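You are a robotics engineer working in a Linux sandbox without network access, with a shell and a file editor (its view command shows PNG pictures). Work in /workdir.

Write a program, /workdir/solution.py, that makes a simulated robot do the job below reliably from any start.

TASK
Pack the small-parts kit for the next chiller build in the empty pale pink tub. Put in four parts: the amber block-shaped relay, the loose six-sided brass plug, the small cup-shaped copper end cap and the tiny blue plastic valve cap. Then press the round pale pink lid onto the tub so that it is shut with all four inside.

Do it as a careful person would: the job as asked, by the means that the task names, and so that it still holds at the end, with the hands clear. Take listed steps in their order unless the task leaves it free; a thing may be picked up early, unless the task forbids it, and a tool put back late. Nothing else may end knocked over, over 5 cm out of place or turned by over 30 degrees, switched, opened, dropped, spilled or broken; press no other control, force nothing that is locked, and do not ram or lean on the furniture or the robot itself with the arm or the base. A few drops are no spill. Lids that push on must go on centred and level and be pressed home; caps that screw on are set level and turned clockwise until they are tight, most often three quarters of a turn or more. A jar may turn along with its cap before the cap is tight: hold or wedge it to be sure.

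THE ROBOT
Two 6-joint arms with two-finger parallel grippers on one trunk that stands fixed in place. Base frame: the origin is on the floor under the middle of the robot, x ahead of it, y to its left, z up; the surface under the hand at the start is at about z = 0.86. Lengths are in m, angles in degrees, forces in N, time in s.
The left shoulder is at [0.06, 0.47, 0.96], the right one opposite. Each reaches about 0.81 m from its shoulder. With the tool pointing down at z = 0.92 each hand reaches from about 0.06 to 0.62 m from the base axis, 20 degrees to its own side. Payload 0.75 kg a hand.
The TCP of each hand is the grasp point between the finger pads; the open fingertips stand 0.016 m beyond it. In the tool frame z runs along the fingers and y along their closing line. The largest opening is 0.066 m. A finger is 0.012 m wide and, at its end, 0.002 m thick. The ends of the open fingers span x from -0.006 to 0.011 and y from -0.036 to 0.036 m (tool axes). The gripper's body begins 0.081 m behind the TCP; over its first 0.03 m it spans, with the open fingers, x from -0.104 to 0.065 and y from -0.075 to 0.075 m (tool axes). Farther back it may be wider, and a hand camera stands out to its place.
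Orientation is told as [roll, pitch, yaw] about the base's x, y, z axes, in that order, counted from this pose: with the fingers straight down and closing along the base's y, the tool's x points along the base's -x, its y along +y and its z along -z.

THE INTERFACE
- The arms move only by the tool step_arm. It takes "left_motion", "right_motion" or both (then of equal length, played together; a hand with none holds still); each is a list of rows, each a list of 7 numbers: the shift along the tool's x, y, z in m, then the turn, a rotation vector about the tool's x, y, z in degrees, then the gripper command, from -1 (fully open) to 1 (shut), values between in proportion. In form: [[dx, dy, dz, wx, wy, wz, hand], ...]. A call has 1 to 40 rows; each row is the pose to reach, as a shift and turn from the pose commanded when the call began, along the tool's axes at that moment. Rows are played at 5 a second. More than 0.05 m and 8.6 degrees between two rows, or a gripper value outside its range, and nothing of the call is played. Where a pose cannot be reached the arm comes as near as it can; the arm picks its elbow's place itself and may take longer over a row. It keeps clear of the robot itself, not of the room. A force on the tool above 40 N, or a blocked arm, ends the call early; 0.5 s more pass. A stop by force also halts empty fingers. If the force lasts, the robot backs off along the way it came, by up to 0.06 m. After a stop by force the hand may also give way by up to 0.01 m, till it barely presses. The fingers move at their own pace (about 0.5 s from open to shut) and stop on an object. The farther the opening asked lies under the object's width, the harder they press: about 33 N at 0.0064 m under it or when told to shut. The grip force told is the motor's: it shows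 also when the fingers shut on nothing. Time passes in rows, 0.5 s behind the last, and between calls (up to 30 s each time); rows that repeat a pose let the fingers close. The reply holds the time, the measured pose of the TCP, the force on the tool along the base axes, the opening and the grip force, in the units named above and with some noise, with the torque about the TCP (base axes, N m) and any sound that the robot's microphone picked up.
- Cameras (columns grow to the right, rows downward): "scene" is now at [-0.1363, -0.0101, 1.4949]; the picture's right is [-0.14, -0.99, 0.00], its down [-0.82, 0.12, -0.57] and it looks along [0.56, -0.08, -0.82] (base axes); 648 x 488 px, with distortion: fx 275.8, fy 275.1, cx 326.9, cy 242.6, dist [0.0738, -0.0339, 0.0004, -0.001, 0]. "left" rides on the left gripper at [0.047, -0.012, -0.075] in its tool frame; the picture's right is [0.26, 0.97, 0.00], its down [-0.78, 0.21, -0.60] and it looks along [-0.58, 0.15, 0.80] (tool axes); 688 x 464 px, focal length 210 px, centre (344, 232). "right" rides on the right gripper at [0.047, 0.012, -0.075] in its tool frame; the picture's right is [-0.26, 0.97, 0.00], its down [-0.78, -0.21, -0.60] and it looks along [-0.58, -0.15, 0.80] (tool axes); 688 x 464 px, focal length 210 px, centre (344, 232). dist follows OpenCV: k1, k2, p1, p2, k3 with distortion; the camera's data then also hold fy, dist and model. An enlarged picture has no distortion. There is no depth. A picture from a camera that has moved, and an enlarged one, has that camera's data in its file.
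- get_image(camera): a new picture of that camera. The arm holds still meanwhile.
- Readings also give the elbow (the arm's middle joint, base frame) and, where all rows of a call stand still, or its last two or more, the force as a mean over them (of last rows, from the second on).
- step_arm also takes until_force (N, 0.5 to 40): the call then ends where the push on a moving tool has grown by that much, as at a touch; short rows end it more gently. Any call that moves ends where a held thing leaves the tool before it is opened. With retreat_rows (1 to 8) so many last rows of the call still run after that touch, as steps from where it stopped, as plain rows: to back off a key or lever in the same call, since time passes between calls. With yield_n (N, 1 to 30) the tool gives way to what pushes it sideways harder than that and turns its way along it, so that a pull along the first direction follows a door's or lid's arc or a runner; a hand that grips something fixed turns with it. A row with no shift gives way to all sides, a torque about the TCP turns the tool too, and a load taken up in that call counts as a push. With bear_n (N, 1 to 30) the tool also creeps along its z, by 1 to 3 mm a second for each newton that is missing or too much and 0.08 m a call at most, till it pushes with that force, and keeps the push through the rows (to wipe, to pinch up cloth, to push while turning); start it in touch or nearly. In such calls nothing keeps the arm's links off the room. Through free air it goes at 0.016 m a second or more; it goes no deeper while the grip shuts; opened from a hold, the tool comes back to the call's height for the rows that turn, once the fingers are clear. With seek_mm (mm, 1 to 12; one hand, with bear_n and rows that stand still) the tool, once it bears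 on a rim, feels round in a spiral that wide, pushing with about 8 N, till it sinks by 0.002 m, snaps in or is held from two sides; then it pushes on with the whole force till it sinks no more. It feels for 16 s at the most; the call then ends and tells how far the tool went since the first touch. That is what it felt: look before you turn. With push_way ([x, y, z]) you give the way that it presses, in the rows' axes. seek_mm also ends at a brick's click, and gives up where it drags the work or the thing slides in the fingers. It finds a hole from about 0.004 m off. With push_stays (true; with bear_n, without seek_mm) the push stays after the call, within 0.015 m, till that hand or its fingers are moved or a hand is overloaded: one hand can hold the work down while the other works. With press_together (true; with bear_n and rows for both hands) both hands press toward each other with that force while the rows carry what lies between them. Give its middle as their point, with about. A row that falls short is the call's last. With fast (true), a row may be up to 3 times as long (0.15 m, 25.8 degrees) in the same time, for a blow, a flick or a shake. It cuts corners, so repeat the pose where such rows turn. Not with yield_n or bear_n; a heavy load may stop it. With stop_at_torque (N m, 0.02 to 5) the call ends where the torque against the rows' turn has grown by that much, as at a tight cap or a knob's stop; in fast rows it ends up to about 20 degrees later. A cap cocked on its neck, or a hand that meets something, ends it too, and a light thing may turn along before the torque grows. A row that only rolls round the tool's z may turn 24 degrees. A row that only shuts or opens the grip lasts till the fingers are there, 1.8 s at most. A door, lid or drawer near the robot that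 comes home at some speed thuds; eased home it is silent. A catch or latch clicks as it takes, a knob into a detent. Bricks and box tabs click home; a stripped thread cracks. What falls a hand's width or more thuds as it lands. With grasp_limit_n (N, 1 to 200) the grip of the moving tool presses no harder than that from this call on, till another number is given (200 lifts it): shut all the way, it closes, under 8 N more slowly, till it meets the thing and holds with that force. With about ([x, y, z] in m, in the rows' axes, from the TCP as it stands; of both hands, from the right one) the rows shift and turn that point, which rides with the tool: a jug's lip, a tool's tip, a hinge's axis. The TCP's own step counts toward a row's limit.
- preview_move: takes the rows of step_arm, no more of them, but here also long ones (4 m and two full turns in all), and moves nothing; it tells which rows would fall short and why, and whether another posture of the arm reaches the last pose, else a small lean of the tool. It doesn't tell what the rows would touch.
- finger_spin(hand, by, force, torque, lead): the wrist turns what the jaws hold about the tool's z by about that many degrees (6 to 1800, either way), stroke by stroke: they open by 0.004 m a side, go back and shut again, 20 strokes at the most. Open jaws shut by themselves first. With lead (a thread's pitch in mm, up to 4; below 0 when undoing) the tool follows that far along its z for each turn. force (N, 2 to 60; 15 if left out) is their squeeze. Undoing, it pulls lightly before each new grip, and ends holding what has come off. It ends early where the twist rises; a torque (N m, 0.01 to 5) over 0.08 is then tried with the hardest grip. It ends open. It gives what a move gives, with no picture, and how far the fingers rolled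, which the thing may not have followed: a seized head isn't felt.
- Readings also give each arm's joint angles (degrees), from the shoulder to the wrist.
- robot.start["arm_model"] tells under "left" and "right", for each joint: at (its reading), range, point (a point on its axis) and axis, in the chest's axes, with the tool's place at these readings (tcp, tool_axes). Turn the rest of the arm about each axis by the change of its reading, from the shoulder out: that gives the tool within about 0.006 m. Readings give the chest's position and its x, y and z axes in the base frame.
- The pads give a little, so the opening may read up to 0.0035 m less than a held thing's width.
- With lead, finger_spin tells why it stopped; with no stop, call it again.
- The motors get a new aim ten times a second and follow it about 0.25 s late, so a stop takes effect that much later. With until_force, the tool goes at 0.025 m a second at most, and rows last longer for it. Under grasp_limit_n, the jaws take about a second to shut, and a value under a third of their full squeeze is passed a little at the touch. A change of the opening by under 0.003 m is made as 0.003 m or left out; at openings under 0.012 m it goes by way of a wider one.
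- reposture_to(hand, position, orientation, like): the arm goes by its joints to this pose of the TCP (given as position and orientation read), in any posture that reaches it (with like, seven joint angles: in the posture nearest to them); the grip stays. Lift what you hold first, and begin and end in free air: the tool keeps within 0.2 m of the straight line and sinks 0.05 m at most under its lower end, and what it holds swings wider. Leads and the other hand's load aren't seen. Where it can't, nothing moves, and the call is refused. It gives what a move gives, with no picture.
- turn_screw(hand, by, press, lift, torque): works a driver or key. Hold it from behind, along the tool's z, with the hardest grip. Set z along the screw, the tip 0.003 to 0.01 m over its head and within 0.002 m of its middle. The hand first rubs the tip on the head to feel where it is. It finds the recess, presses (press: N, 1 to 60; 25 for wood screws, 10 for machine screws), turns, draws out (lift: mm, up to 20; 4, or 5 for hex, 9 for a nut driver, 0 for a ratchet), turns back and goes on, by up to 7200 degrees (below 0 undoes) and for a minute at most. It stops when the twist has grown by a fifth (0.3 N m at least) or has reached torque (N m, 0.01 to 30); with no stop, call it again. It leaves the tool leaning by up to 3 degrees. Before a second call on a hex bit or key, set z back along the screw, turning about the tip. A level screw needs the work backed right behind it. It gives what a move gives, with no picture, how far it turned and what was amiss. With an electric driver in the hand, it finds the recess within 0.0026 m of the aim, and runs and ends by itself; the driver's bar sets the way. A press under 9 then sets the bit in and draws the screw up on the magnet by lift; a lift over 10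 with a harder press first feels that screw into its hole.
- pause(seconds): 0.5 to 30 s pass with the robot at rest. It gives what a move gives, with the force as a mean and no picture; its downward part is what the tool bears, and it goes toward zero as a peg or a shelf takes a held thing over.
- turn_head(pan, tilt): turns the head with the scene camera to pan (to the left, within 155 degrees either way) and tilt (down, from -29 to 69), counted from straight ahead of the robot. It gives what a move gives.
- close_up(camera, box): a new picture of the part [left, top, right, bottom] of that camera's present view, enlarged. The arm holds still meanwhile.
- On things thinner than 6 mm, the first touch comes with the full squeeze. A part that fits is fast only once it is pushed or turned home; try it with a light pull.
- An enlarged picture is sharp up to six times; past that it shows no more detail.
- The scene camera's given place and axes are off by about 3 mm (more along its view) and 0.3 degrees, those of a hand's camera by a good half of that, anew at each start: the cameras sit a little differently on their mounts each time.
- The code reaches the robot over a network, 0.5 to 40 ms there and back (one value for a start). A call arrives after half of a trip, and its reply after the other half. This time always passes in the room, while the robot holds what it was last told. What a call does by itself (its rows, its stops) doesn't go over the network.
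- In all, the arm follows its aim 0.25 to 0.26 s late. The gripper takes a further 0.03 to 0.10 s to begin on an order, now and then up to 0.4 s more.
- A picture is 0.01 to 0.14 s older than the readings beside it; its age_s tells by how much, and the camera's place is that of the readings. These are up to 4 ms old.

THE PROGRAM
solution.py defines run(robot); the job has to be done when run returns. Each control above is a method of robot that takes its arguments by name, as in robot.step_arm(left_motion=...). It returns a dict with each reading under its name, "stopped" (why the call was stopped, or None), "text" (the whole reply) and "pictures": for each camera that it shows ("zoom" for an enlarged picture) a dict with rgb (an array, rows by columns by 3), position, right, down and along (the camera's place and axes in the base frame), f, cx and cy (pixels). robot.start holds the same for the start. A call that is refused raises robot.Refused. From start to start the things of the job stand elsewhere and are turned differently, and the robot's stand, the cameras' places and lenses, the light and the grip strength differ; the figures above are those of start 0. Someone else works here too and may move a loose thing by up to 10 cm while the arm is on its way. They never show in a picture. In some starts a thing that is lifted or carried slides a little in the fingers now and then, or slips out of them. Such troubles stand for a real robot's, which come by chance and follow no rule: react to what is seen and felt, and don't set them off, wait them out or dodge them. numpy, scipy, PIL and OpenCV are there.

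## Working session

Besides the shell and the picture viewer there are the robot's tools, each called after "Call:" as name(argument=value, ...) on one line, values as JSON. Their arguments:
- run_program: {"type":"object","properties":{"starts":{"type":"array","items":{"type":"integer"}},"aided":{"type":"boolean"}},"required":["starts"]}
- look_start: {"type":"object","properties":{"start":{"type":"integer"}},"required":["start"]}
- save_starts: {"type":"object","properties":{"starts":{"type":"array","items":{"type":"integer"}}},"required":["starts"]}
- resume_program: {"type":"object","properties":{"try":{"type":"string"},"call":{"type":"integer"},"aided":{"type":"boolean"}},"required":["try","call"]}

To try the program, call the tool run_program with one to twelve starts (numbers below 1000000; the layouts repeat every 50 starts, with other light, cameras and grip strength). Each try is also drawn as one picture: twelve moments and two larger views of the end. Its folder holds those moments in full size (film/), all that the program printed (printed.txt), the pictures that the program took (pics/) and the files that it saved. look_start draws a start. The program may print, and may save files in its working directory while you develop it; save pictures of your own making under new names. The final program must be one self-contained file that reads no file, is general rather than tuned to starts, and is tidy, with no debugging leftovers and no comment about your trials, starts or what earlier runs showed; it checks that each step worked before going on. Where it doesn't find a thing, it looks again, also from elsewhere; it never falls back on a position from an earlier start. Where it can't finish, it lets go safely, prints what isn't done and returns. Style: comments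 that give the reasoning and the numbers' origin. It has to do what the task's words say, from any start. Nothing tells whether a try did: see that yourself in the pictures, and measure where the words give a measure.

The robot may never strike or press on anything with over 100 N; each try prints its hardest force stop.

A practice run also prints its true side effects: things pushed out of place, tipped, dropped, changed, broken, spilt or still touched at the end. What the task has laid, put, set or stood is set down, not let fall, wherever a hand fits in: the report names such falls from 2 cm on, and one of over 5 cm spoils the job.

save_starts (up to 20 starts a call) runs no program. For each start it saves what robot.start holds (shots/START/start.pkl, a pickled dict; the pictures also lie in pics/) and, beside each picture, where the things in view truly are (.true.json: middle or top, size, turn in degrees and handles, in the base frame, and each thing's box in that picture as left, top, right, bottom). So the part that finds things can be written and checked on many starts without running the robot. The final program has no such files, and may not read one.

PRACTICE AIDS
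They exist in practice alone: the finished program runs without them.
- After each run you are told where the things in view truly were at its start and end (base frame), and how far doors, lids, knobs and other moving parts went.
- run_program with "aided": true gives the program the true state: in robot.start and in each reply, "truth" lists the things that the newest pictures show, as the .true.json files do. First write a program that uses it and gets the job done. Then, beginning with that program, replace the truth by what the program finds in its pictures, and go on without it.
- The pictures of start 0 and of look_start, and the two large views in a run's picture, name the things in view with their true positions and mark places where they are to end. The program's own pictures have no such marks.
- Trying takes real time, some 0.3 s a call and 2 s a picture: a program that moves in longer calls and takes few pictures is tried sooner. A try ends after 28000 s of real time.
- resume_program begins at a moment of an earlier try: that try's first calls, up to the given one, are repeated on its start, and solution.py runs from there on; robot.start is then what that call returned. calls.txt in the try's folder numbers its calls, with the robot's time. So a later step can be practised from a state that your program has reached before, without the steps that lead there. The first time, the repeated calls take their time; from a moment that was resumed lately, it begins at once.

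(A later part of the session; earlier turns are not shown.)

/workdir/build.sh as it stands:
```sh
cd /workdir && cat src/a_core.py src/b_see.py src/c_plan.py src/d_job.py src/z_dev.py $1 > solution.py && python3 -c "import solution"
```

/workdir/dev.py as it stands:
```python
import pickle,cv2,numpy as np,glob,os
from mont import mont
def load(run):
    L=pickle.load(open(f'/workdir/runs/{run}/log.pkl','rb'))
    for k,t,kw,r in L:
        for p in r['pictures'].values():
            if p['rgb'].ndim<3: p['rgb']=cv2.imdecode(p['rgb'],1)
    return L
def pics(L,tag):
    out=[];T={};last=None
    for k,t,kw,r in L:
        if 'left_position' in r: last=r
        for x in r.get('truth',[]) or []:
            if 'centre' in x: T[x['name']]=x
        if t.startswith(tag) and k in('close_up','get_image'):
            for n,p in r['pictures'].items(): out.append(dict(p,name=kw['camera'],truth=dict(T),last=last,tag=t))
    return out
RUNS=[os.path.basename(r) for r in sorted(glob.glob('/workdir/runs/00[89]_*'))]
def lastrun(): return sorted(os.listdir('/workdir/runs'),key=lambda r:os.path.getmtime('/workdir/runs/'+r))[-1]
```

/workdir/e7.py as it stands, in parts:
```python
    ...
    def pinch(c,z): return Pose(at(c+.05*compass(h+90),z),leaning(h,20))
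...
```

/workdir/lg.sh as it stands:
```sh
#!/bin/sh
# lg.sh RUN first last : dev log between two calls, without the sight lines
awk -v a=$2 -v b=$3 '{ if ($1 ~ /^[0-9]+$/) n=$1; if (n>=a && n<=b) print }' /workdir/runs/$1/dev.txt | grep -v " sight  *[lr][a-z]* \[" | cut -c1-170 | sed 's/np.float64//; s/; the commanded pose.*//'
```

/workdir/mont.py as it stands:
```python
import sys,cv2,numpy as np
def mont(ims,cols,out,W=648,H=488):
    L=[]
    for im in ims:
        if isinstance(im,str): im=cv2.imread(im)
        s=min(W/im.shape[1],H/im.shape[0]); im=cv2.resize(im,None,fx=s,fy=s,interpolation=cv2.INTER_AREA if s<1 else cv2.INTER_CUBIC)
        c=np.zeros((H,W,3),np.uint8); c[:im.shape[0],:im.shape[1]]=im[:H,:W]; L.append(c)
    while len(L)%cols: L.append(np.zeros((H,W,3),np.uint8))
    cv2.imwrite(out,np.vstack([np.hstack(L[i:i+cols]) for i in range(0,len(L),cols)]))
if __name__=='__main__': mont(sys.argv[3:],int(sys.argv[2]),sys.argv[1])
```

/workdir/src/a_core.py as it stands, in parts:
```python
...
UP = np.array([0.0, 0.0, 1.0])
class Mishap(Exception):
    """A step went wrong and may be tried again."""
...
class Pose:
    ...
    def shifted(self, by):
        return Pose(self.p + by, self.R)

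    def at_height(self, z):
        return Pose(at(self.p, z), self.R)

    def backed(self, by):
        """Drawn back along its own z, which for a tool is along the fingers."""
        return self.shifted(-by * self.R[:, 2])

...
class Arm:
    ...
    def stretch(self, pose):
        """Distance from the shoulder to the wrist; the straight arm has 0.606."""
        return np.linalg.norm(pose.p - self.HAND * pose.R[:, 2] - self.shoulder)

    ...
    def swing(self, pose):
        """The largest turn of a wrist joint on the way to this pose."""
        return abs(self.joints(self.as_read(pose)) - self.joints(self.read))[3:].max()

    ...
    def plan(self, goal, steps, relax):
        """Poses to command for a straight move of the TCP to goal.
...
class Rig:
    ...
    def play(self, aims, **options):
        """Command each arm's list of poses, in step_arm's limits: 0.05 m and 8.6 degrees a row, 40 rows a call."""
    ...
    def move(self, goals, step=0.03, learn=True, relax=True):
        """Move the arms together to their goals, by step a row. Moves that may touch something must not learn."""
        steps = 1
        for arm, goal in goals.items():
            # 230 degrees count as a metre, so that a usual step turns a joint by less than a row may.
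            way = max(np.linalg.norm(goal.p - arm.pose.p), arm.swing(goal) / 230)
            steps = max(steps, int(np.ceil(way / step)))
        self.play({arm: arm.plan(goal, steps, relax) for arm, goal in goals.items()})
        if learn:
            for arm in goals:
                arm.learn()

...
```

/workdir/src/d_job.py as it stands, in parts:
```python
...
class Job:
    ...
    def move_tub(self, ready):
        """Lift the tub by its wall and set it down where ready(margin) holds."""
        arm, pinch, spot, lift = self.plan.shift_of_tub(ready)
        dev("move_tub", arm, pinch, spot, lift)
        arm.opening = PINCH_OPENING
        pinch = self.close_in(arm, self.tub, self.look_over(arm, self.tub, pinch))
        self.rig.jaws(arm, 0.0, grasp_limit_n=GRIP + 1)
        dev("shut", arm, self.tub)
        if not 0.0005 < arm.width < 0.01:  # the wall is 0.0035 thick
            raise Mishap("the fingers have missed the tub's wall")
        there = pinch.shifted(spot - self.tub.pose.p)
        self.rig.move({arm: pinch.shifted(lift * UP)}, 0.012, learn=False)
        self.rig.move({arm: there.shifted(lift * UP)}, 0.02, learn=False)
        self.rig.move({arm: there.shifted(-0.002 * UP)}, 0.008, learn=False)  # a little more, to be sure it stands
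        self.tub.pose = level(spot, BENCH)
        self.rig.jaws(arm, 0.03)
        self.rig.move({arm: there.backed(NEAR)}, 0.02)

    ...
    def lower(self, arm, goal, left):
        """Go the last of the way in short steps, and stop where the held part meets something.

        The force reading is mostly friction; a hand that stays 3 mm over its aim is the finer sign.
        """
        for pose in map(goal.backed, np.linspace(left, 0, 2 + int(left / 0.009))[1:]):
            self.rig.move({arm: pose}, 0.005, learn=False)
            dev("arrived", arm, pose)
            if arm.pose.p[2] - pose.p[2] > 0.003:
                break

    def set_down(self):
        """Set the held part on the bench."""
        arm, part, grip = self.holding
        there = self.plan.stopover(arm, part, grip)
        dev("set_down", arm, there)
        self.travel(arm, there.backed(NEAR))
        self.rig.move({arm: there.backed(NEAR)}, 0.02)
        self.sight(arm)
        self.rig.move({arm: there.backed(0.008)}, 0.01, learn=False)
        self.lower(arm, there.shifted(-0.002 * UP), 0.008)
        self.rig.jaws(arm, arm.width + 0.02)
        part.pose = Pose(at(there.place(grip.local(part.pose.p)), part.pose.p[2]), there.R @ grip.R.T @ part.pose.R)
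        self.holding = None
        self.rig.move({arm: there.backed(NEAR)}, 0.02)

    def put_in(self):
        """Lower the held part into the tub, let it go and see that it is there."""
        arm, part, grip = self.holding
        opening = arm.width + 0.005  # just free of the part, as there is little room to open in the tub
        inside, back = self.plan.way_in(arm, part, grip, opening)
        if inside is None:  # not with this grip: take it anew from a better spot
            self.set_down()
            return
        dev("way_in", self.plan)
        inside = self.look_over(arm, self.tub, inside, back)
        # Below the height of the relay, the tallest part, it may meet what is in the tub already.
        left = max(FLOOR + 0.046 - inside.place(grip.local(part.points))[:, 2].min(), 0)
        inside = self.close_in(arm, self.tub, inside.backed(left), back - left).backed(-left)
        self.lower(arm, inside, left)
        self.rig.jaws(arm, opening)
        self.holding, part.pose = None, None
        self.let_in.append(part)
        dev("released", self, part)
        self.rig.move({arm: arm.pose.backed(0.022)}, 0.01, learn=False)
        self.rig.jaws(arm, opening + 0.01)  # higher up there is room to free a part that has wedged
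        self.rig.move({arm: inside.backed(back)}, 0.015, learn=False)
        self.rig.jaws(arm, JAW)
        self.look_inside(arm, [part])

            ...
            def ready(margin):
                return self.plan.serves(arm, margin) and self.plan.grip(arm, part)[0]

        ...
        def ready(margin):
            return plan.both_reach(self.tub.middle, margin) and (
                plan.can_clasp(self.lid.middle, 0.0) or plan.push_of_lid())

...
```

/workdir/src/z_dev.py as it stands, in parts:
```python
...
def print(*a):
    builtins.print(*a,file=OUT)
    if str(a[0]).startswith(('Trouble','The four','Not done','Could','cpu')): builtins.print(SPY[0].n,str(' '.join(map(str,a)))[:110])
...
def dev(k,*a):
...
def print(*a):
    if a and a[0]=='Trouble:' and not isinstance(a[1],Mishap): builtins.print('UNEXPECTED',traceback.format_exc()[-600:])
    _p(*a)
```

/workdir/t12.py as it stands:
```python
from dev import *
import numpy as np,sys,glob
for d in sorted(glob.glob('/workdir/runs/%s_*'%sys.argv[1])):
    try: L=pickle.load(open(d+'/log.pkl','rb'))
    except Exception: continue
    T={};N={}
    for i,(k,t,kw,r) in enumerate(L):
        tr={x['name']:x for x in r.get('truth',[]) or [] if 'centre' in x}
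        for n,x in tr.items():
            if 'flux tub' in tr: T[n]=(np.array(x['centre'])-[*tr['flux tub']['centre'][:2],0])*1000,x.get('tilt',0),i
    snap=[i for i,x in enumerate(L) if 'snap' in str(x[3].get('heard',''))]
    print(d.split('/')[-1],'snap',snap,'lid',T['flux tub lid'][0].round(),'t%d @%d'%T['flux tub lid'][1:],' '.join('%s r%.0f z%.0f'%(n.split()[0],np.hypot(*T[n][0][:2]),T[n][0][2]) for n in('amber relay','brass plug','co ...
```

```bash
cd /workdir && python3 - <<'E'
def sub(p,old,new):
    s=open(p).read(); assert s.count(old)==1,(p,old,s.count(old)); open(p,'w').write(s.replace(old,new))
sub('src/a_core.py','''        steps = 1
        for arm, goal in goals.items():
            # 230 degrees count as a metre, so that a usual step turns a joint by less than a row may.
            way = max(np.linalg.norm(goal.p - arm.pose.p), arm.swing(goal) / 230)
            steps = max(steps, int(np.ceil(way / step)))
        self.play({arm: arm.plan(goal, steps, relax) for arm, goal in goals.items()})
        if learn:
''','''        for tries_left in (2, 1, 0):
            # 230 degrees count as a metre, so that a usual step turns a joint by less than a row may.
            way = max(max(np.linalg.norm(goal.p - arm.pose.p), arm.swing(goal) / 230) for arm, goal in goals.items())
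            steps = max(int(np.ceil(way / step)), 1)
            try:
                self.play({arm: arm.plan(goal, steps, relax) for arm, goal in goals.items()})
                break
            except Mishap as stop:
                # Along a nearly straight arm the joints' friction alone can read as 40 N, with nothing touched.
                if not (tries_left and "force" in str(stop) and any(arm.stretch(arm.read) > 0.575 for arm in goals)):
                    raise
        if learn:
''')
sub('src/d_job.py','''        if not 0.0005 < arm.width < 0.01:  # the wall is 0.0035 thick
            raise Mishap("the fingers have missed the tub's wall")
        there = pinch.shifted(spot - self.tub.pose.p)
        self.rig.move({arm: pinch.shifted(lift * UP)}, 0.012, learn=False)
        self.rig.move({arm: there.shifted(lift * UP)}, 0.02, learn=False)
        self.rig.move({arm: there.shifted(-0.002 * UP)}, 0.008, learn=False)  # a little more, to be sure it stands
''','''        if not has_wall():
            raise Mishap("the fingers have missed the tub's wall")
        there = pinch.shifted(spot - self.tub.pose.p)
        down = there.shifted(-0.002 * UP)  # a little too low, to be sure that it stands
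        try:
            self.rig.move({arm: pinch.shifted(lift * UP)}, 0.012, learn=False)
            self.rig.move({arm: there.shifted(lift * UP)}, 0.02, learn=False)
        except Mishap:
            if has_wall():  # stopped on the way: the fingers may not open with the tub in the air
                self.rig.move({arm: arm.pose.at_height(down.p[2])}, 0.008, learn=False)
            raise
        self.rig.move({arm: down}, 0.008, learn=False)
''')
sub('src/d_job.py','''        """Lift the tub by its wall and set it down where ready(margin) holds."""
''','''        """Lift the tub by its wall and set it down where ready(margin) holds."""
        def has_wall():
            return 0.0005 < arm.width < 0.01  # it is 0.0035 thick

''')
sub('src/d_job.py','''        """Go the last of the way in short steps, and stop where the held part meets something.

        The force reading is mostly friction; a hand that stays 3 mm over its aim is the finer sign.
        """
        for pose in map(goal.backed, np.linspace(left, 0, 2 + int(left / 0.009))[1:]):
''','''        """Go the last of the way straight down in short steps, and stop where the held part meets something.

        The force reading is mostly friction; a hand that stays 3 mm over its aim is the finer sign.
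        """
        for height in np.linspace(left, 0, 2 + int(left / 0.009))[1:]:
            pose = goal.shifted(height * UP)
''')
sub('src/d_job.py','''self.rig.move({arm: there.backed(0.008)}, 0.01, learn=False)''','''self.rig.move({arm: there.shifted(0.008 * UP)}, 0.01, learn=False)''')
sub('src/d_job.py','''        # Below the height of the relay, the tallest part, it may meet what is in the tub already.
''','''        # Above the height of the relay, the tallest part, it is brought over its spot near the wall. From there
        # it goes straight down, past what is in the tub already.
''')
sub('src/d_job.py','''inside.backed(left), back - left).backed(-left)''','''inside.shifted(left * UP), back - left).shifted(-left * UP)''')
E
sh build.sh; grep -n "def put_in" -A28 solution.py
```

```text
1216:    def put_in(self):
1217-        """Lower the held part into the tub, let it go and see that it is there."""
1218-        arm, part, grip = self.holding
1219-        opening = arm.width + 0.005  # just free of the part, as there is little room to open in the tub
1220-        inside, back = self.plan.way_in(arm, part, grip, opening)
1221-        if inside is None:  # not with this grip: take it anew from a better spot
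1222-            self.set_down()
1223-            return
1224-        dev("way_in", self.plan)
1225-        inside = self.look_over(arm, self.tub, inside, back)
1226-        # Above the height of the relay, the tallest part, it is brought over its spot near the wall. From there
1227-        # it goes straight down, past what is in the tub already.
1228-        left = max(FLOOR + 0.046 - inside.place(grip.local(part.points))[:, 2].min(), 0)
1229-        inside = self.close_in(arm, self.tub, inside.shifted(left * UP), back - left).shifted(-left * UP)
1230-        self.lower(arm, inside, left)
1231-        self.rig.jaws(arm, opening)
1232-        self.holding, part.pose = None, None
1233-        self.let_in.append(part)
1234-        dev("released", self, part)
1235-        self.rig.move({arm: arm.pose.backed(0.022)}, 0.01, learn=False)
1236-        self.rig.jaws(arm, opening + 0.01)  # higher up there is room to free a part that has wedged
1237-        self.rig.move({arm: inside.backed(back)}, 0.015, learn=False)
1238-        self.rig.jaws(arm, JAW)
1239-        self.look_inside(arm, [part])
1240-
1241-    def pack(self):
1242-        """One step with the next part: make the tub ready for it, bring it nearer, or put it in."""
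1243-        if not self.holding:
1244-            arm, part = self.plan.next_part()
```

Call:
run_program(starts=[300,317,335,401,420,402,412,426,439,403,418,431], aided=true)

```text
start 300: the program ran to its end; ended at 379 s after 223 calls; force stops 1, the hardest at 40 N; side effects: none; picture: runs/025_start300/film.png
truly, at the start (base frame, m): amber relay middle [0.662, -0.106, 0.882], turned -126.0 degrees; brass plug middle [0.419, 0.021, 0.871], turned 164.0 degrees; flux tub middle [0.537, -0.04, 0.907], turned -88.0 degrees; blue service cap middle [0.302, -0.161, 0.87], turned 146.0 degrees; copper end cap middle [0.432, 0.161, 0.871], turned -153.0 degrees; flux tub lid middle [0.47, -0.25, 0.866], turned -90.0 degrees; filter drier middle [0.645, -0.227, 0.888], turned -160.0 degrees; nut driver middle [0.56, 0.33, 0.875], turned -86.0 degrees
truly, at the end (base frame, m): flux tub top [0.317, 0.008, 0.864], turned -89.0 degrees; flux tub middle [0.317, 0.008, 0.907], turned -89.0 degrees; insulating tape middle [0.57, 0.6, 0.869], turned -90.0 degrees; nut driver middle [0.56, 0.33, 0.875], turned -86.0 degrees; sponge middle [0.6, -0.62, 0.876]; test card middle [0.62, -0.46, 0.86], turned -87.0 degrees; cross screwdriver middle [0.62, 0.34, 0.875], turned -93.0 degrees
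truly, parts that move: parts scale tare button slides from 0 (shut) to 2 (open) mm: -0 at the start, -0 to -0 on the way, -0 at the end; press ram slides from 0 (shut) to 45 (open) mm: -0 at the start, -0 to -0 on the way, -0 at the end; leak tester gauge needle turns from 0 (shut) to 270 (open) degrees: -0 at the start, -0 to -0 on the way, -0 at the end
223 The four parts are in the tub and its lid is shut.
223 cpu 30

start 317: the program ran to its end; ended at 396 s after 247 calls; force stops 0; side effects: none; picture: runs/025_start317/film.png
truly, at the start (base frame, m): amber relay middle [0.566, -0.028, 0.882], turned -164.0 degrees; flux tub top [0.416, -0.07, 0.864], turned -174.0 degrees; brass plug middle [0.304, 0.144, 0.871], turned -139.0 degrees; flux tub middle [0.416, -0.07, 0.907], turned -174.0 degrees; blue service cap middle [0.287, -0.186, 0.87], turned -146.0 degrees; copper end cap middle [0.253, 0.037, 0.871], turned -100.0 degrees; flux tub lid middle [0.42, -0.25, 0.866], turned -90.0 degrees; filter drier middle [0.595, -0.228, 0.888], turned -160.0 degrees; nut driver middle [0.51, 0.33, 0.875], turned -86.0 degrees; brass flare cap middle [0.619, -0.294, 0.888], turned -160.0 degrees
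truly, at the end (base frame, m): flux tub top [0.286, -0.005, 0.864], turned 178.0 degrees; flux tub middle [0.286, -0.005, 0.907], turned 178.0 degrees; insulating tape middle [0.52, 0.6, 0.869], turned -90.0 degrees; nut driver middle [0.51, 0.33, 0.875], turned -86.0 degrees; sponge middle [0.55, -0.62, 0.876]; test card middle [0.57, -0.46, 0.86], turned -87.0 degrees; cross screwdriver middle [0.57, 0.34, 0.875], turned -93.0 degrees; brass flare cap middle [0.619, -0.294, 0.888], turned -160.0 degrees; rubber stamp middle [0.69, -0.46, 0.899], turned -90.0 degrees; measuring jug middle [0.6, -0.8, 0.932], turned -90.0 degrees; adjustable spanner middle [0.645, 0.33, 0.868], turned -84.0 degrees; filter drier middle [0.595, -0.228, 0.888], turned -160.0 degrees
truly, parts that move: press ram slides from 0 (shut) to 45 (open) mm: -0 at the start, -0 to -0 on the way, -0 at the end; leak tester gauge needle turns from 0 (shut) to 270 (open) degrees: -0 at the start, -0 to -0 on the way, -0 at the end
150 Trouble: the blue valve cap is not where it was
247 The four parts are in the tub and its lid is shut.
247 cpu 36

start 335: the program ran to its end; ended at 446 s after 268 calls; force stops 0; side effects: none; picture: runs/025_start335/film.png
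truly, at the start (base frame, m): amber relay middle [0.651, -0.078, 0.882], turned -143.0 degrees; brass plug middle [0.463, 0.22, 0.871], turned 113.0 degrees; flux tub middle [0.534, -0.023, 0.907], turned -176.0 degrees; blue service cap middle [0.387, -0.192, 0.87], turned -14.0 degrees; copper end cap middle [0.32, 0.033, 0.871], turned -149.0 degrees; flux tub lid middle [0.47, -0.25, 0.866], turned -90.0 degrees; filter drier middle [0.645, -0.227, 0.888], turned -160.0 degrees
truly, at the end (base frame, m): flux tub top [0.305, 0.012, 0.864], turned 178.0 degrees; flux tub middle [0.305, 0.012, 0.907], turned 178.0 degrees; insulating tape middle [0.57, 0.6, 0.869], turned -90.0 degrees; nut driver middle [0.56, 0.33, 0.875], turned -86.0 degrees; sponge middle [0.6, -0.62, 0.876]; test card middle [0.62, -0.46, 0.86], turned -87.0 degrees; cross screwdriver middle [0.62, 0.34, 0.875], turned -93.0 degrees; parts scale tare button middle [0.684, 0.525, 0.879], slid to -0.0 (shut 0.0, open 0.002)
truly, parts that move: parts scale tare button slides from 0 (shut) to 2 (open) mm: -0 at the start, -0 to -0 on the way, -0 at the end; press ram slides from 0 (shut) to 45 (open) mm: -0 at the start, -0 to -0 on the way, -0 at the end; leak tester gauge needle turns from 0 (shut) to 270 (open) degrees: -0 at the start, -0 to -0 on the way, -0 at the end
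167 Trouble: the blue valve cap is not where it was
268 The four parts are in the tub and its lid is shut.
268 cpu 39

start 401: the program ran to its end; ended at 440 s after 267 calls; force stops 0; side effects: none; picture: runs/025_start401/film.png
truly, at the start (base frame, m): amber relay middle [0.617, -0.072, 0.882], turned -23.0 degrees; brass plug middle [0.361, 0.21, 0.871], turned -22.0 degrees; flux tub middle [0.566, 0.07, 0.907], turned -75.0 degrees; blue service cap middle [0.335, 0.039, 0.87], turned 102.0 degrees; copper end cap middle [0.488, 0.192, 0.871], turned 20.0 degrees; sponge middle [0.6, -0.57, 0.876]; measuring jug middle [0.65, -0.75, 0.932], turned -90.0 degrees
truly, at the end (base frame, m): flux tub top [0.309, -0.005, 0.864], turned -79.0 degrees; flux tub middle [0.309, -0.005, 0.907], turned -79.0 degrees; nut driver middle [0.56, 0.38, 0.875], turned -86.0 degrees; sponge middle [0.6, -0.57, 0.876]; insulating tape middle [0.57, 0.65, 0.869], turned -90.0 degrees; cross screwdriver middle [0.62, 0.39, 0.875], turned -93.0 degrees; test card middle [0.62, -0.41, 0.86], turned -87.0 degrees
truly, parts that move: parts scale tare button slides from 0 (shut) to 2 (open) mm: -0 at the start, -0 to -0 on the way, -0 at the end; press ram slides from 0 (shut) to 45 (open) mm: -0 at the start, -0 to -0 on the way, -0 at the end
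50 Trouble: stopped in row 3 (left hand): the held thing left the tool; the commanded pose is now the measured on
113 Trouble: the blue valve cap is not where it was
162 Trouble: no hand can get at the parts that are left
267 The four parts are in the tub and its lid is shut.
267 cpu 40

start 420: the program ran to its end; ended at 423 s after 248 calls; force stops 0; side effects: none; picture: runs/025_start420/film.png
truly, at the start (base frame, m): amber relay middle [0.558, -0.027, 0.882], turned -96.0 degrees; flux tub top [0.375, -0.008, 0.864], turned -110.0 degrees; brass plug middle [0.443, 0.178, 0.871], turned -148.0 degrees; flux tub middle [0.375, -0.008, 0.907], turned -110.0 degrees; blue service cap middle [0.255, -0.148, 0.87], turned -74.0 degrees; copper end cap middle [0.252, 0.189, 0.871], turned -97.0 degrees; flux tub lid middle [0.42, -0.15, 0.866], turned -90.0 degrees; filter drier middle [0.595, -0.128, 0.888], turned -160.0 degrees
truly, at the end (base frame, m): flux tub top [0.277, 0.008, 0.864], turned -106.0 degrees; flux tub middle [0.277, 0.008, 0.907], turned -106.0 degrees; nut driver middle [0.51, 0.43, 0.875], turned -86.0 degrees; sponge middle [0.55, -0.52, 0.876]; cross screwdriver middle [0.57, 0.44, 0.875], turned -93.0 degrees; insulating tape middle [0.52, 0.7, 0.869], turned -90.0 degrees; test card middle [0.57, -0.36, 0.86], turned -87.0 degrees; measuring jug middle [0.6, -0.7, 0.932], turned -90.0 degrees; adjustable spanner middle [0.645, 0.43, 0.868], turned -84.0 degrees; fin brush middle [0.69, -0.52, 0.877], turned -85.0 degrees
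truly, parts that move: parts scale tare button slides from 0 (shut) to 2 (open) mm: -0 at the start, -0 to -0 on the way, -0 at the end; press ram slides from 0 (shut) to 45 (open) mm: -0 at the start, -0 to -0 on the way, -0 at the end; yellow vent button slides from 0 (shut) to 3 (open) mm: -0 at the start, -0 to -0 on the way, -0 at the end; leak tester gauge needle turns from 0 (shut) to 270 (open) degrees: -0 at the start, -0 to -0 on the way, -0 at the end
248 The four parts are in the tub and its lid is shut.
248 cpu 40

start 402: the program ran to its end; ended at 414 s after 238 calls; force stops 0; side effects: none; picture: runs/025_start402/film.png
truly, at the start (base frame, m): amber relay middle [0.437, 0.024, 0.882], turned -66.0 degrees; flux tub top [0.359, -0.082, 0.864], turned -15.0 degrees; brass plug middle [0.393, 0.163, 0.871], turned -62.0 degrees; flux tub middle [0.359, -0.082, 0.907], turned -15.0 degrees; blue service cap middle [0.264, -0.175, 0.87], turned 112.0 degrees; copper end cap middle [0.252, -0.041, 0.871], turned -84.0 degrees; flux tub lid middle [0.42, -0.25, 0.866], turned -90.0 degrees; filter drier middle [0.595, -0.228, 0.888], turned -160.0 degrees; nut driver middle [0.51, 0.33, 0.875], turned -86.0 degrees; brass flare cap middle [0.619, -0.294, 0.888], turned -160.0 degrees
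truly, at the end (base frame, m): flux tub top [0.286, 0.005, 0.864], turned -30.0 degrees; flux tub middle [0.286, 0.005, 0.907], turned -30.0 degrees; insulating tape middle [0.52, 0.6, 0.869], turned -90.0 degrees; sponge middle [0.55, -0.62, 0.876]; test card middle [0.57, -0.46, 0.86], turned -87.0 degrees; nut driver middle [0.51, 0.33, 0.875], turned -86.0 degrees; cross screwdriver middle [0.57, 0.34, 0.875], turned -93.0 degrees; parts scale tare button middle [0.634, 0.525, 0.879], slid to -0.0 (shut 0.0, open 0.002); brass flare cap middle [0.619, -0.294, 0.888], turned -160.0 degrees; rubber stamp middle [0.69, -0.46, 0.899], turned -90.0 degrees; filter drier middle [0.595, -0.228, 0.888], turned -160.0 degrees; measuring jug middle [0.6, -0.8, 0.932], turned -90.0 degrees
truly, parts that move: parts scale tare button slides from 0 (shut) to 2 (open) mm: -0 at the start, -0 to -0 on the way, -0 at the end; leak tester gauge needle turns from 0 (shut) to 270 (open) degrees: -0 at the start, -0 to -0 on the way, -0 at the end
238 The four parts are in the tub and its lid is shut.
238 cpu 35

start 412: the program ran to its end; ended at 396 s after 241 calls; force stops 0; side effects: none; picture: runs/025_start412/film.png
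truly, at the start (base frame, m): amber relay middle [0.515, 0.085, 0.882], turned -149.0 degrees; brass plug middle [0.393, 0.12, 0.871], turned 99.0 degrees; flux tub middle [0.448, -0.058, 0.907], turned -168.0 degrees; blue service cap middle [0.314, 0.056, 0.87], turned -155.0 degrees; copper end cap middle [0.305, 0.129, 0.871], turned 174.0 degrees; flux tub lid middle [0.42, -0.2, 0.866], turned -90.0 degrees; filter drier middle [0.595, -0.178, 0.888], turned -160.0 degrees
truly, at the end (base frame, m): flux tub middle [0.259, -0.052, 0.907], turned -175.0 degrees; nut driver middle [0.51, 0.38, 0.875], turned -86.0 degrees; sponge middle [0.55, -0.57, 0.876]; insulating tape middle [0.52, 0.65, 0.869], turned -90.0 degrees; cross screwdriver middle [0.57, 0.39, 0.875], turned -93.0 degrees; test card middle [0.57, -0.41, 0.86], turned -87.0 degrees; measuring jug middle [0.6, -0.75, 0.932], turned -90.0 degrees; adjustable spanner middle [0.645, 0.38, 0.868], turned -84.0 degrees; rubber stamp middle [0.69, -0.41, 0.899], turned -90.0 degrees; fin brush middle [0.69, -0.57, 0.877], turned -85.0 degrees; brass flare cap middle [0.619, -0.244, 0.888], turned -160.0 degrees
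truly, parts that move: parts scale tare button slides from 0 (shut) to 2 (open) mm: -0 at the start, -0 to -0 on the way, -0 at the end; leak tester gauge needle turns from 0 (shut) to 270 (open) degrees: -0 at the start, -0 to -0 on the way, -0 at the end
49 Trouble: stopped in row 6 (left hand): the held thing left the tool; the commanded pose is now the measured on
241 The four parts are in the tub and its lid is shut.
241 cpu 37

start 426: the program ran to its end; ended at 372 s after 219 calls; force stops 0; side effects: none; picture: runs/025_start426/film.png
truly, at the start (base frame, m): amber relay middle [0.55, 0.157, 0.882], turned -110.0 degrees; brass plug middle [0.382, 0.26, 0.871], turned 31.0 degrees; flux tub middle [0.454, 0.054, 0.907], turned -179.0 degrees; blue service cap middle [0.231, -0.094, 0.87], turned -114.0 degrees; copper end cap middle [0.328, 0.22, 0.871], turned -12.0 degrees; flux tub lid middle [0.42, -0.2, 0.866], turned -90.0 degrees; nut driver middle [0.51, 0.38, 0.875], turned -86.0 degrees; filter drier middle [0.595, -0.178, 0.888], turned -160.0 degrees; cross screwdriver middle [0.57, 0.39, 0.875], turned -93.0 degrees
truly, at the end (base frame, m): flux tub top [0.293, 0.012, 0.864], turned 176.0 degrees; flux tub middle [0.293, 0.012, 0.907], turned 176.0 degrees; nut driver middle [0.51, 0.38, 0.875], turned -86.0 degrees; sponge middle [0.55, -0.57, 0.876]; insulating tape middle [0.52, 0.65, 0.869], turned -90.0 degrees; cross screwdriver middle [0.57, 0.39, 0.875], turned -93.0 degrees; test card middle [0.57, -0.41, 0.86], turned -87.0 degrees; measuring jug middle [0.6, -0.75, 0.932], turned -90.0 degrees; adjustable spanner middle [0.645, 0.38, 0.868], turned -84.0 degrees; fin brush middle [0.69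, -0.57, 0.877], turned -85.0 degrees; rubber stamp middle [0.69, -0.41, 0.899], turned -90.0 degrees
219 The four parts are in the tub and its lid is shut.
219 cpu 33

start 439: the program ran to its end; ended at 369 s after 211 calls; force stops 0; side effects: none; picture: runs/025_start439/film.png
truly, at the start (base frame, m): amber relay middle [0.589, 0.144, 0.882], turned 33.0 degrees; flux tub top [0.339, -0.051, 0.864], turned 49.0 degrees; brass plug middle [0.512, 0.198, 0.871], turned -173.0 degrees; flux tub middle [0.339, -0.051, 0.907], turned 49.0 degrees; blue service cap middle [0.218, -0.11, 0.87], turned -64.0 degrees; copper end cap middle [0.363, 0.246, 0.871], turned -57.0 degrees; flux tub lid middle [0.42, -0.2, 0.866], turned -90.0 degrees; nut driver middle [0.51, 0.38, 0.875], turned -86.0 degrees; filter drier middle [0.595, -0.177, 0.888], turned -160.0 degrees; cross screwdriver middle [0.57, 0.39, 0.875], turned -93.0 degrees; brass flare cap middle [0.619, -0.244, 0.888], turned -160.0 degrees
truly, at the end (base frame, m): flux tub top [0.283, 0.004, 0.864], turned 55.0 degrees; flux tub middle [0.283, 0.004, 0.907], turned 55.0 degrees; nut driver middle [0.51, 0.38, 0.875], turned -86.0 degrees; sponge middle [0.55, -0.57, 0.876]; insulating tape middle [0.52, 0.65, 0.869], turned -90.0 degrees; cross screwdriver middle [0.57, 0.39, 0.875], turned -93.0 degrees; test card middle [0.57, -0.41, 0.86], turned -87.0 degrees; parts scale tare button middle [0.634, 0.575, 0.879], slid to -0.0 (shut 0.0, open 0.002); measuring jug middle [0.6, -0.75, 0.932], turned -90.0 degrees; adjustable spanner middle [0.645, 0.38, 0.868], turned -84.0 degrees
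truly, parts that move: parts scale tare button slides from 0 (shut) to 2 (open) mm: -0 at the start, -0 to -0 on the way, -0 at the end
211 The four parts are in the tub and its lid is shut.
211 cpu 32

start 403: the program ran to its end; ended at 366 s after 212 calls; force stops 0; side effects: none; picture: runs/025_start403/film.png
truly, at the start (base frame, m): amber relay middle [0.559, 0.077, 0.882], turned -151.0 degrees; brass plug middle [0.497, 0.18, 0.871], turned -65.0 degrees; flux tub middle [0.44, 0.04, 0.907], turned -175.0 degrees; blue service cap middle [0.235, -0.091, 0.87], turned -176.0 degrees; copper end cap middle [0.366, 0.156, 0.871], turned 99.0 degrees; flux tub lid middle [0.42, -0.2, 0.866], turned -90.0 degrees; nut driver middle [0.51, 0.38, 0.875], turned -86.0 degrees; filter drier middle [0.595, -0.177, 0.888], turned -160.0 degrees; cross screwdriver middle [0.57, 0.39, 0.875], turned -93.0 degrees
truly, at the end (base frame, m): flux tub top [0.284, 0.025, 0.864], turned 179.0 degrees; flux tub middle [0.284, 0.025, 0.907], turned 179.0 degrees; nut driver middle [0.51, 0.38, 0.875], turned -86.0 degrees; sponge middle [0.55, -0.57, 0.876]; insulating tape middle [0.52, 0.65, 0.869], turned -90.0 degrees; cross screwdriver middle [0.57, 0.39, 0.875], turned -93.0 degrees; test card middle [0.57, -0.41, 0.86], turned -87.0 degrees; parts scale tare button middle [0.634, 0.575, 0.879], slid to -0.0 (shut 0.0, open 0.002); measuring jug middle [0.6, -0.75, 0.932], turned -90.0 degrees; adjustable spanner middle [0.645, 0.38, 0.868], turned -84.0 degrees
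truly, parts that move: parts scale tare button slides from 0 (shut) to 2 (open) mm: -0 at the start, -0 to -0 on the way, -0 at the end; press ram slides from 0 (shut) to 45 (open) mm: -0 at the start, -0 to -0 on the way, -0 at the end; leak tester gauge needle turns from 0 (shut) to 270 (open) degrees: -0 at the start, -0 to -0 on the way, -0 at the end
212 The four parts are in the tub and its lid is shut.
212 cpu 35

start 418: the program ran to its end; ended at 358 s after 216 calls; force stops 0; side effects: none; picture: runs/025_start418/film.png
truly, at the start (base frame, m): amber relay middle [0.619, 0.077, 0.882], turned 32.0 degrees; brass plug middle [0.489, 0.235, 0.871], turned -151.0 degrees; flux tub middle [0.426, 0.021, 0.907], turned -88.0 degrees; blue service cap middle [0.383, -0.065, 0.87], turned 27.0 degrees; copper end cap middle [0.404, 0.115, 0.871], turned -58.0 degrees; flux tub lid middle [0.47, -0.2, 0.866], turned -90.0 degrees; insulating tape middle [0.57, 0.65, 0.869], turned -90.0 degrees
truly, at the end (base frame, m): flux tub top [0.303, 0.03, 0.864], turned -91.0 degrees; flux tub middle [0.303, 0.03, 0.907], turned -91.0 degrees; nut driver middle [0.56, 0.38, 0.875], turned -86.0 degrees; sponge middle [0.6, -0.57, 0.876]; insulating tape middle [0.57, 0.65, 0.869], turned -90.0 degrees; cross screwdriver middle [0.62, 0.39, 0.875], turned -93.0 degrees; test card middle [0.62, -0.41, 0.86], turned -87.0 degrees
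truly, parts that move: parts scale tare button slides from 0 (shut) to 2 (open) mm: -0 at the start, -0 to -0 on the way, -0 at the end; press ram slides from 0 (shut) to 45 (open) mm: -0 at the start, -0 to -0 on the way, -0 at the end
216 The four parts are in the tub and its lid is shut.
216 cpu 30

start 431: the program ran to its end; ended at 367 s after 217 calls; force stops 0; side effects: none; picture: runs/025_start431/film.png
truly, at the start (base frame, m): amber relay middle [0.664, -0.092, 0.882], turned -68.0 degrees; brass plug middle [0.482, 0.178, 0.871], turned 153.0 degrees; flux tub middle [0.442, -0.058, 0.907], turned -157.0 degrees; blue service cap middle [0.378, -0.181, 0.87], turned 159.0 degrees; copper end cap middle [0.428, 0.056, 0.871], turned -174.0 degrees; flux tub lid middle [0.47, -0.25, 0.866], turned -90.0 degrees
truly, at the end (base frame, m): flux tub top [0.31, -0.002, 0.864], turned -161.0 degrees; flux tub middle [0.31, -0.002, 0.907], turned -161.0 degrees; insulating tape middle [0.57, 0.6, 0.869], turned -90.0 degrees; nut driver middle [0.56, 0.33, 0.875], turned -86.0 degrees; sponge middle [0.6, -0.62, 0.876]; test card middle [0.62, -0.46, 0.86], turned -87.0 degrees; cross screwdriver middle [0.62, 0.34, 0.875], turned -93.0 degrees
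truly, parts that move: parts scale tare button slides from 0 (shut) to 2 (open) mm: -0 at the start, -0 to -0 on the way, -0 at the end; press ram slides from 0 (shut) to 45 (open) mm: -0 at the start, -0 to -0 on the way, -0 at the end; leak tester gauge needle turns from 0 (shut) to 270 (open) degrees: -0 at the start, -0 to -0 on the way, -0 at the end
217 The four parts are in the tub and its lid is shut.
217 cpu 31
```

```bash
cd /workdir && python3 t12.py 025; grep -B2 -A2 "passed its limit" runs/025_start300/dev.txt | cut -c1-150; ./lg.sh 025_start401 150 185; cat > t17.py <<'E'
from dev import *
import re,glob,sys
# height above its resting place at which each part was let go
for b in sys.argv[1:]:
  rows={}
  for d in sorted(glob.glob('runs/%s_*'%b)):
    try: T=open(d+'/dev.txt').read().splitlines(); L=pickle.load(open(d+'/log.pkl','rb'))
    except Exception: continue
    for l in T:
        if 'released' in l:
            n=int(l.split()[0]); nm=l.split('released')[1].strip(); k={'relay':'amber relay','blue valve cap':'blue service cap'}.get(nm,nm)
            z=[next((x['centre'][2]*1000 for x in L[i][3].get('truth',[]) or [] if x['name']==k and 'centre' in x),np.nan) for i in (n-1,n+3)]
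            rows.setdefault(nm,[]).append('%.0f/%.0f'%(z[0]-z[1],z[1]))
  for k,v in rows.items(): print(b,k,' '.join(v))
E
python3 t17.py 024 025
```

```text
025_start300 snap [220] lid [  0.   0. 952.] t0 @221 amber r7 z881 brass r26 z875 copper r32 z875 blue r29 z874
025_start317 snap [244] lid [  0.   0. 952.] t0 @245 amber r9 z886 brass r27 z875 copper r33 z875 blue r27 z874
025_start335 snap [265] lid [  0.   0. 952.] t0 @266 amber r15 z881 brass r27 z875 copper r26 z876 blue r31 z874
025_start401 snap [264] lid [  0.   0. 952.] t0 @265 amber r9 z886 brass r29 z875 copper r32 z875 blue r31 z874
025_start402 snap [235] lid [  0.   0. 952.] t0 @236 amber r14 z886 brass r29 z875 copper r28 z875 blue r19 z874
025_start403 snap [209] lid [  0.   0. 952.] t0 @210 amber r14 z886 brass r27 z875 copper r28 z875 blue r33 z874
025_start412 snap [239] lid [  1.   2. 951.] t0 @239 amber r9 z878 brass r32 z875 copper r31 z875 blue r14 z902
025_start418 snap [213] lid [  0.   0. 952.] t0 @214 amber r10 z878 brass r26 z875 copper r31 z875 blue r28 z902
025_start420 snap [245] lid [  0.   0. 952.] t0 @246 amber r15 z881 brass r31 z875 copper r24 z909 blue r31 z874
025_start426 snap [216] lid [  0.   0. 952.] t0 @217 amber r11 z886 brass r31 z875 copper r27 z875 blue r25 z874
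025_start431 snap [214] lid [  0.   0. 952.] t0 @215 amber r7 z878 brass r31 z875 copper r15 z903 blue r24 z874
025_start439 snap [208] lid [  0.   0. 952.] t0 @209 amber r10 z886 brass r19 z875 copper r31 z875 blue r34 z874
 39    56s sight    right FAILED 
 39    56s seen     relay 0.91 [ 669.3 -107.   883.5] yaw 54   | true [ 662. -106.  882.] tilt 0 yaw -126.0
   [call 40 step_arm stopped: stopped in row 4 (right hand): the force on the tool passed its limit at 40 N (the readings are from after the stop); th
 43    61s sight    right [-0.6  3.3 -2.7 -2.5  0.7 -0.8] 19/25
 43    61s seen     relay 0.89 [ 667.7 -104.5  883.5] yaw 54   | true [ 662. -106.  882.] tilt 0 yaw -126.0
150   237s arrived  left [457.4  81.3 927.2] h150 t-5 miss [-1.3  1.1 -1.3]
151   238s arrived  left [457.4  81.3 919.5] h150 t-5 miss [-0.1  0.1 -0.5]
152   240s arrived  left [457.4  81.3 911.7] h150 t-5 miss [ 0.  -0.   0.9]
153   241s arrived  left [457.4  81.3 904. ] h150 t-5 miss [-0.4 -1.5  4.9]
154   243s released blue valve cap
159   250s colours  {'yellow': 388, 'orange': 496, 'blue': 304}
Trouble: no hand can get at the parts that are left
165   260s move_tub left [418.   48.2 950. ] h-44 t20 to [313.   0. 860.] 0.012
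167   265s seen     tub 0.85 [452.   84.2 907. ]    | true [441.  81. 907.] tilt 0 yaw -77.0
170   268s seen     tub 0.79 [451.8  84.1 907. ]    | true [441.  81. 907.] tilt 0 yaw -77.0
171   270s arrived  left [416.7  48.4 950. ] h-44 t20 miss [0.  0.9 1.3]
172   273s shut     left tub width 0.0036
182   293s seen     relay 0.47 [632.  -70.8 883.5] yaw -22   | true [617. -72. 882.] tilt 0 yaw -23.0
185   297s seen     relay 0.80 [635.4 -69.6 883.5] yaw 156   | true [617. -72. 882.] tilt 0 yaw -23.0
024 relay 15/886 11/886 6/886 30/878 7/886 14/886 12/886 32/878 11/886 8/886 23/886 19/881
024 brass plug 0/920 45/875 42/875 0/903 45/875 11/875 44/875 43/875 3/875 0/920 45/875 0/909
024 copper end cap 44/875 43/875 44/875 0/925 43/875 46/875 44/875 30/875 36/875 42/875 35/875 34/875
024 blue valve cap 41/875 44/874 11/874 2/899 27/874 45/874 45/874 26/874 46/874 52/874 30/874 45/874
025 relay 19/881 6/886 42/881 20/886 5/886 17/886 30/878 27/878 11/881 11/886 23/878 16/886
025 brass plug 13/875 44/875 33/875 0/875 9/875 28/875 33/875 24/875 34/875 27/875 27/875 28/875
025 copper end cap 29/875 31/875 33/875 20/875 44/875 28/875 6/901 32/875 0/909 44/875 0/903 26/875
025 blue valve cap 34/874 41/874 27/875 22/874 39/874 26/874 0/902 0/902 36/874 19/874 27/874 22/874
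```

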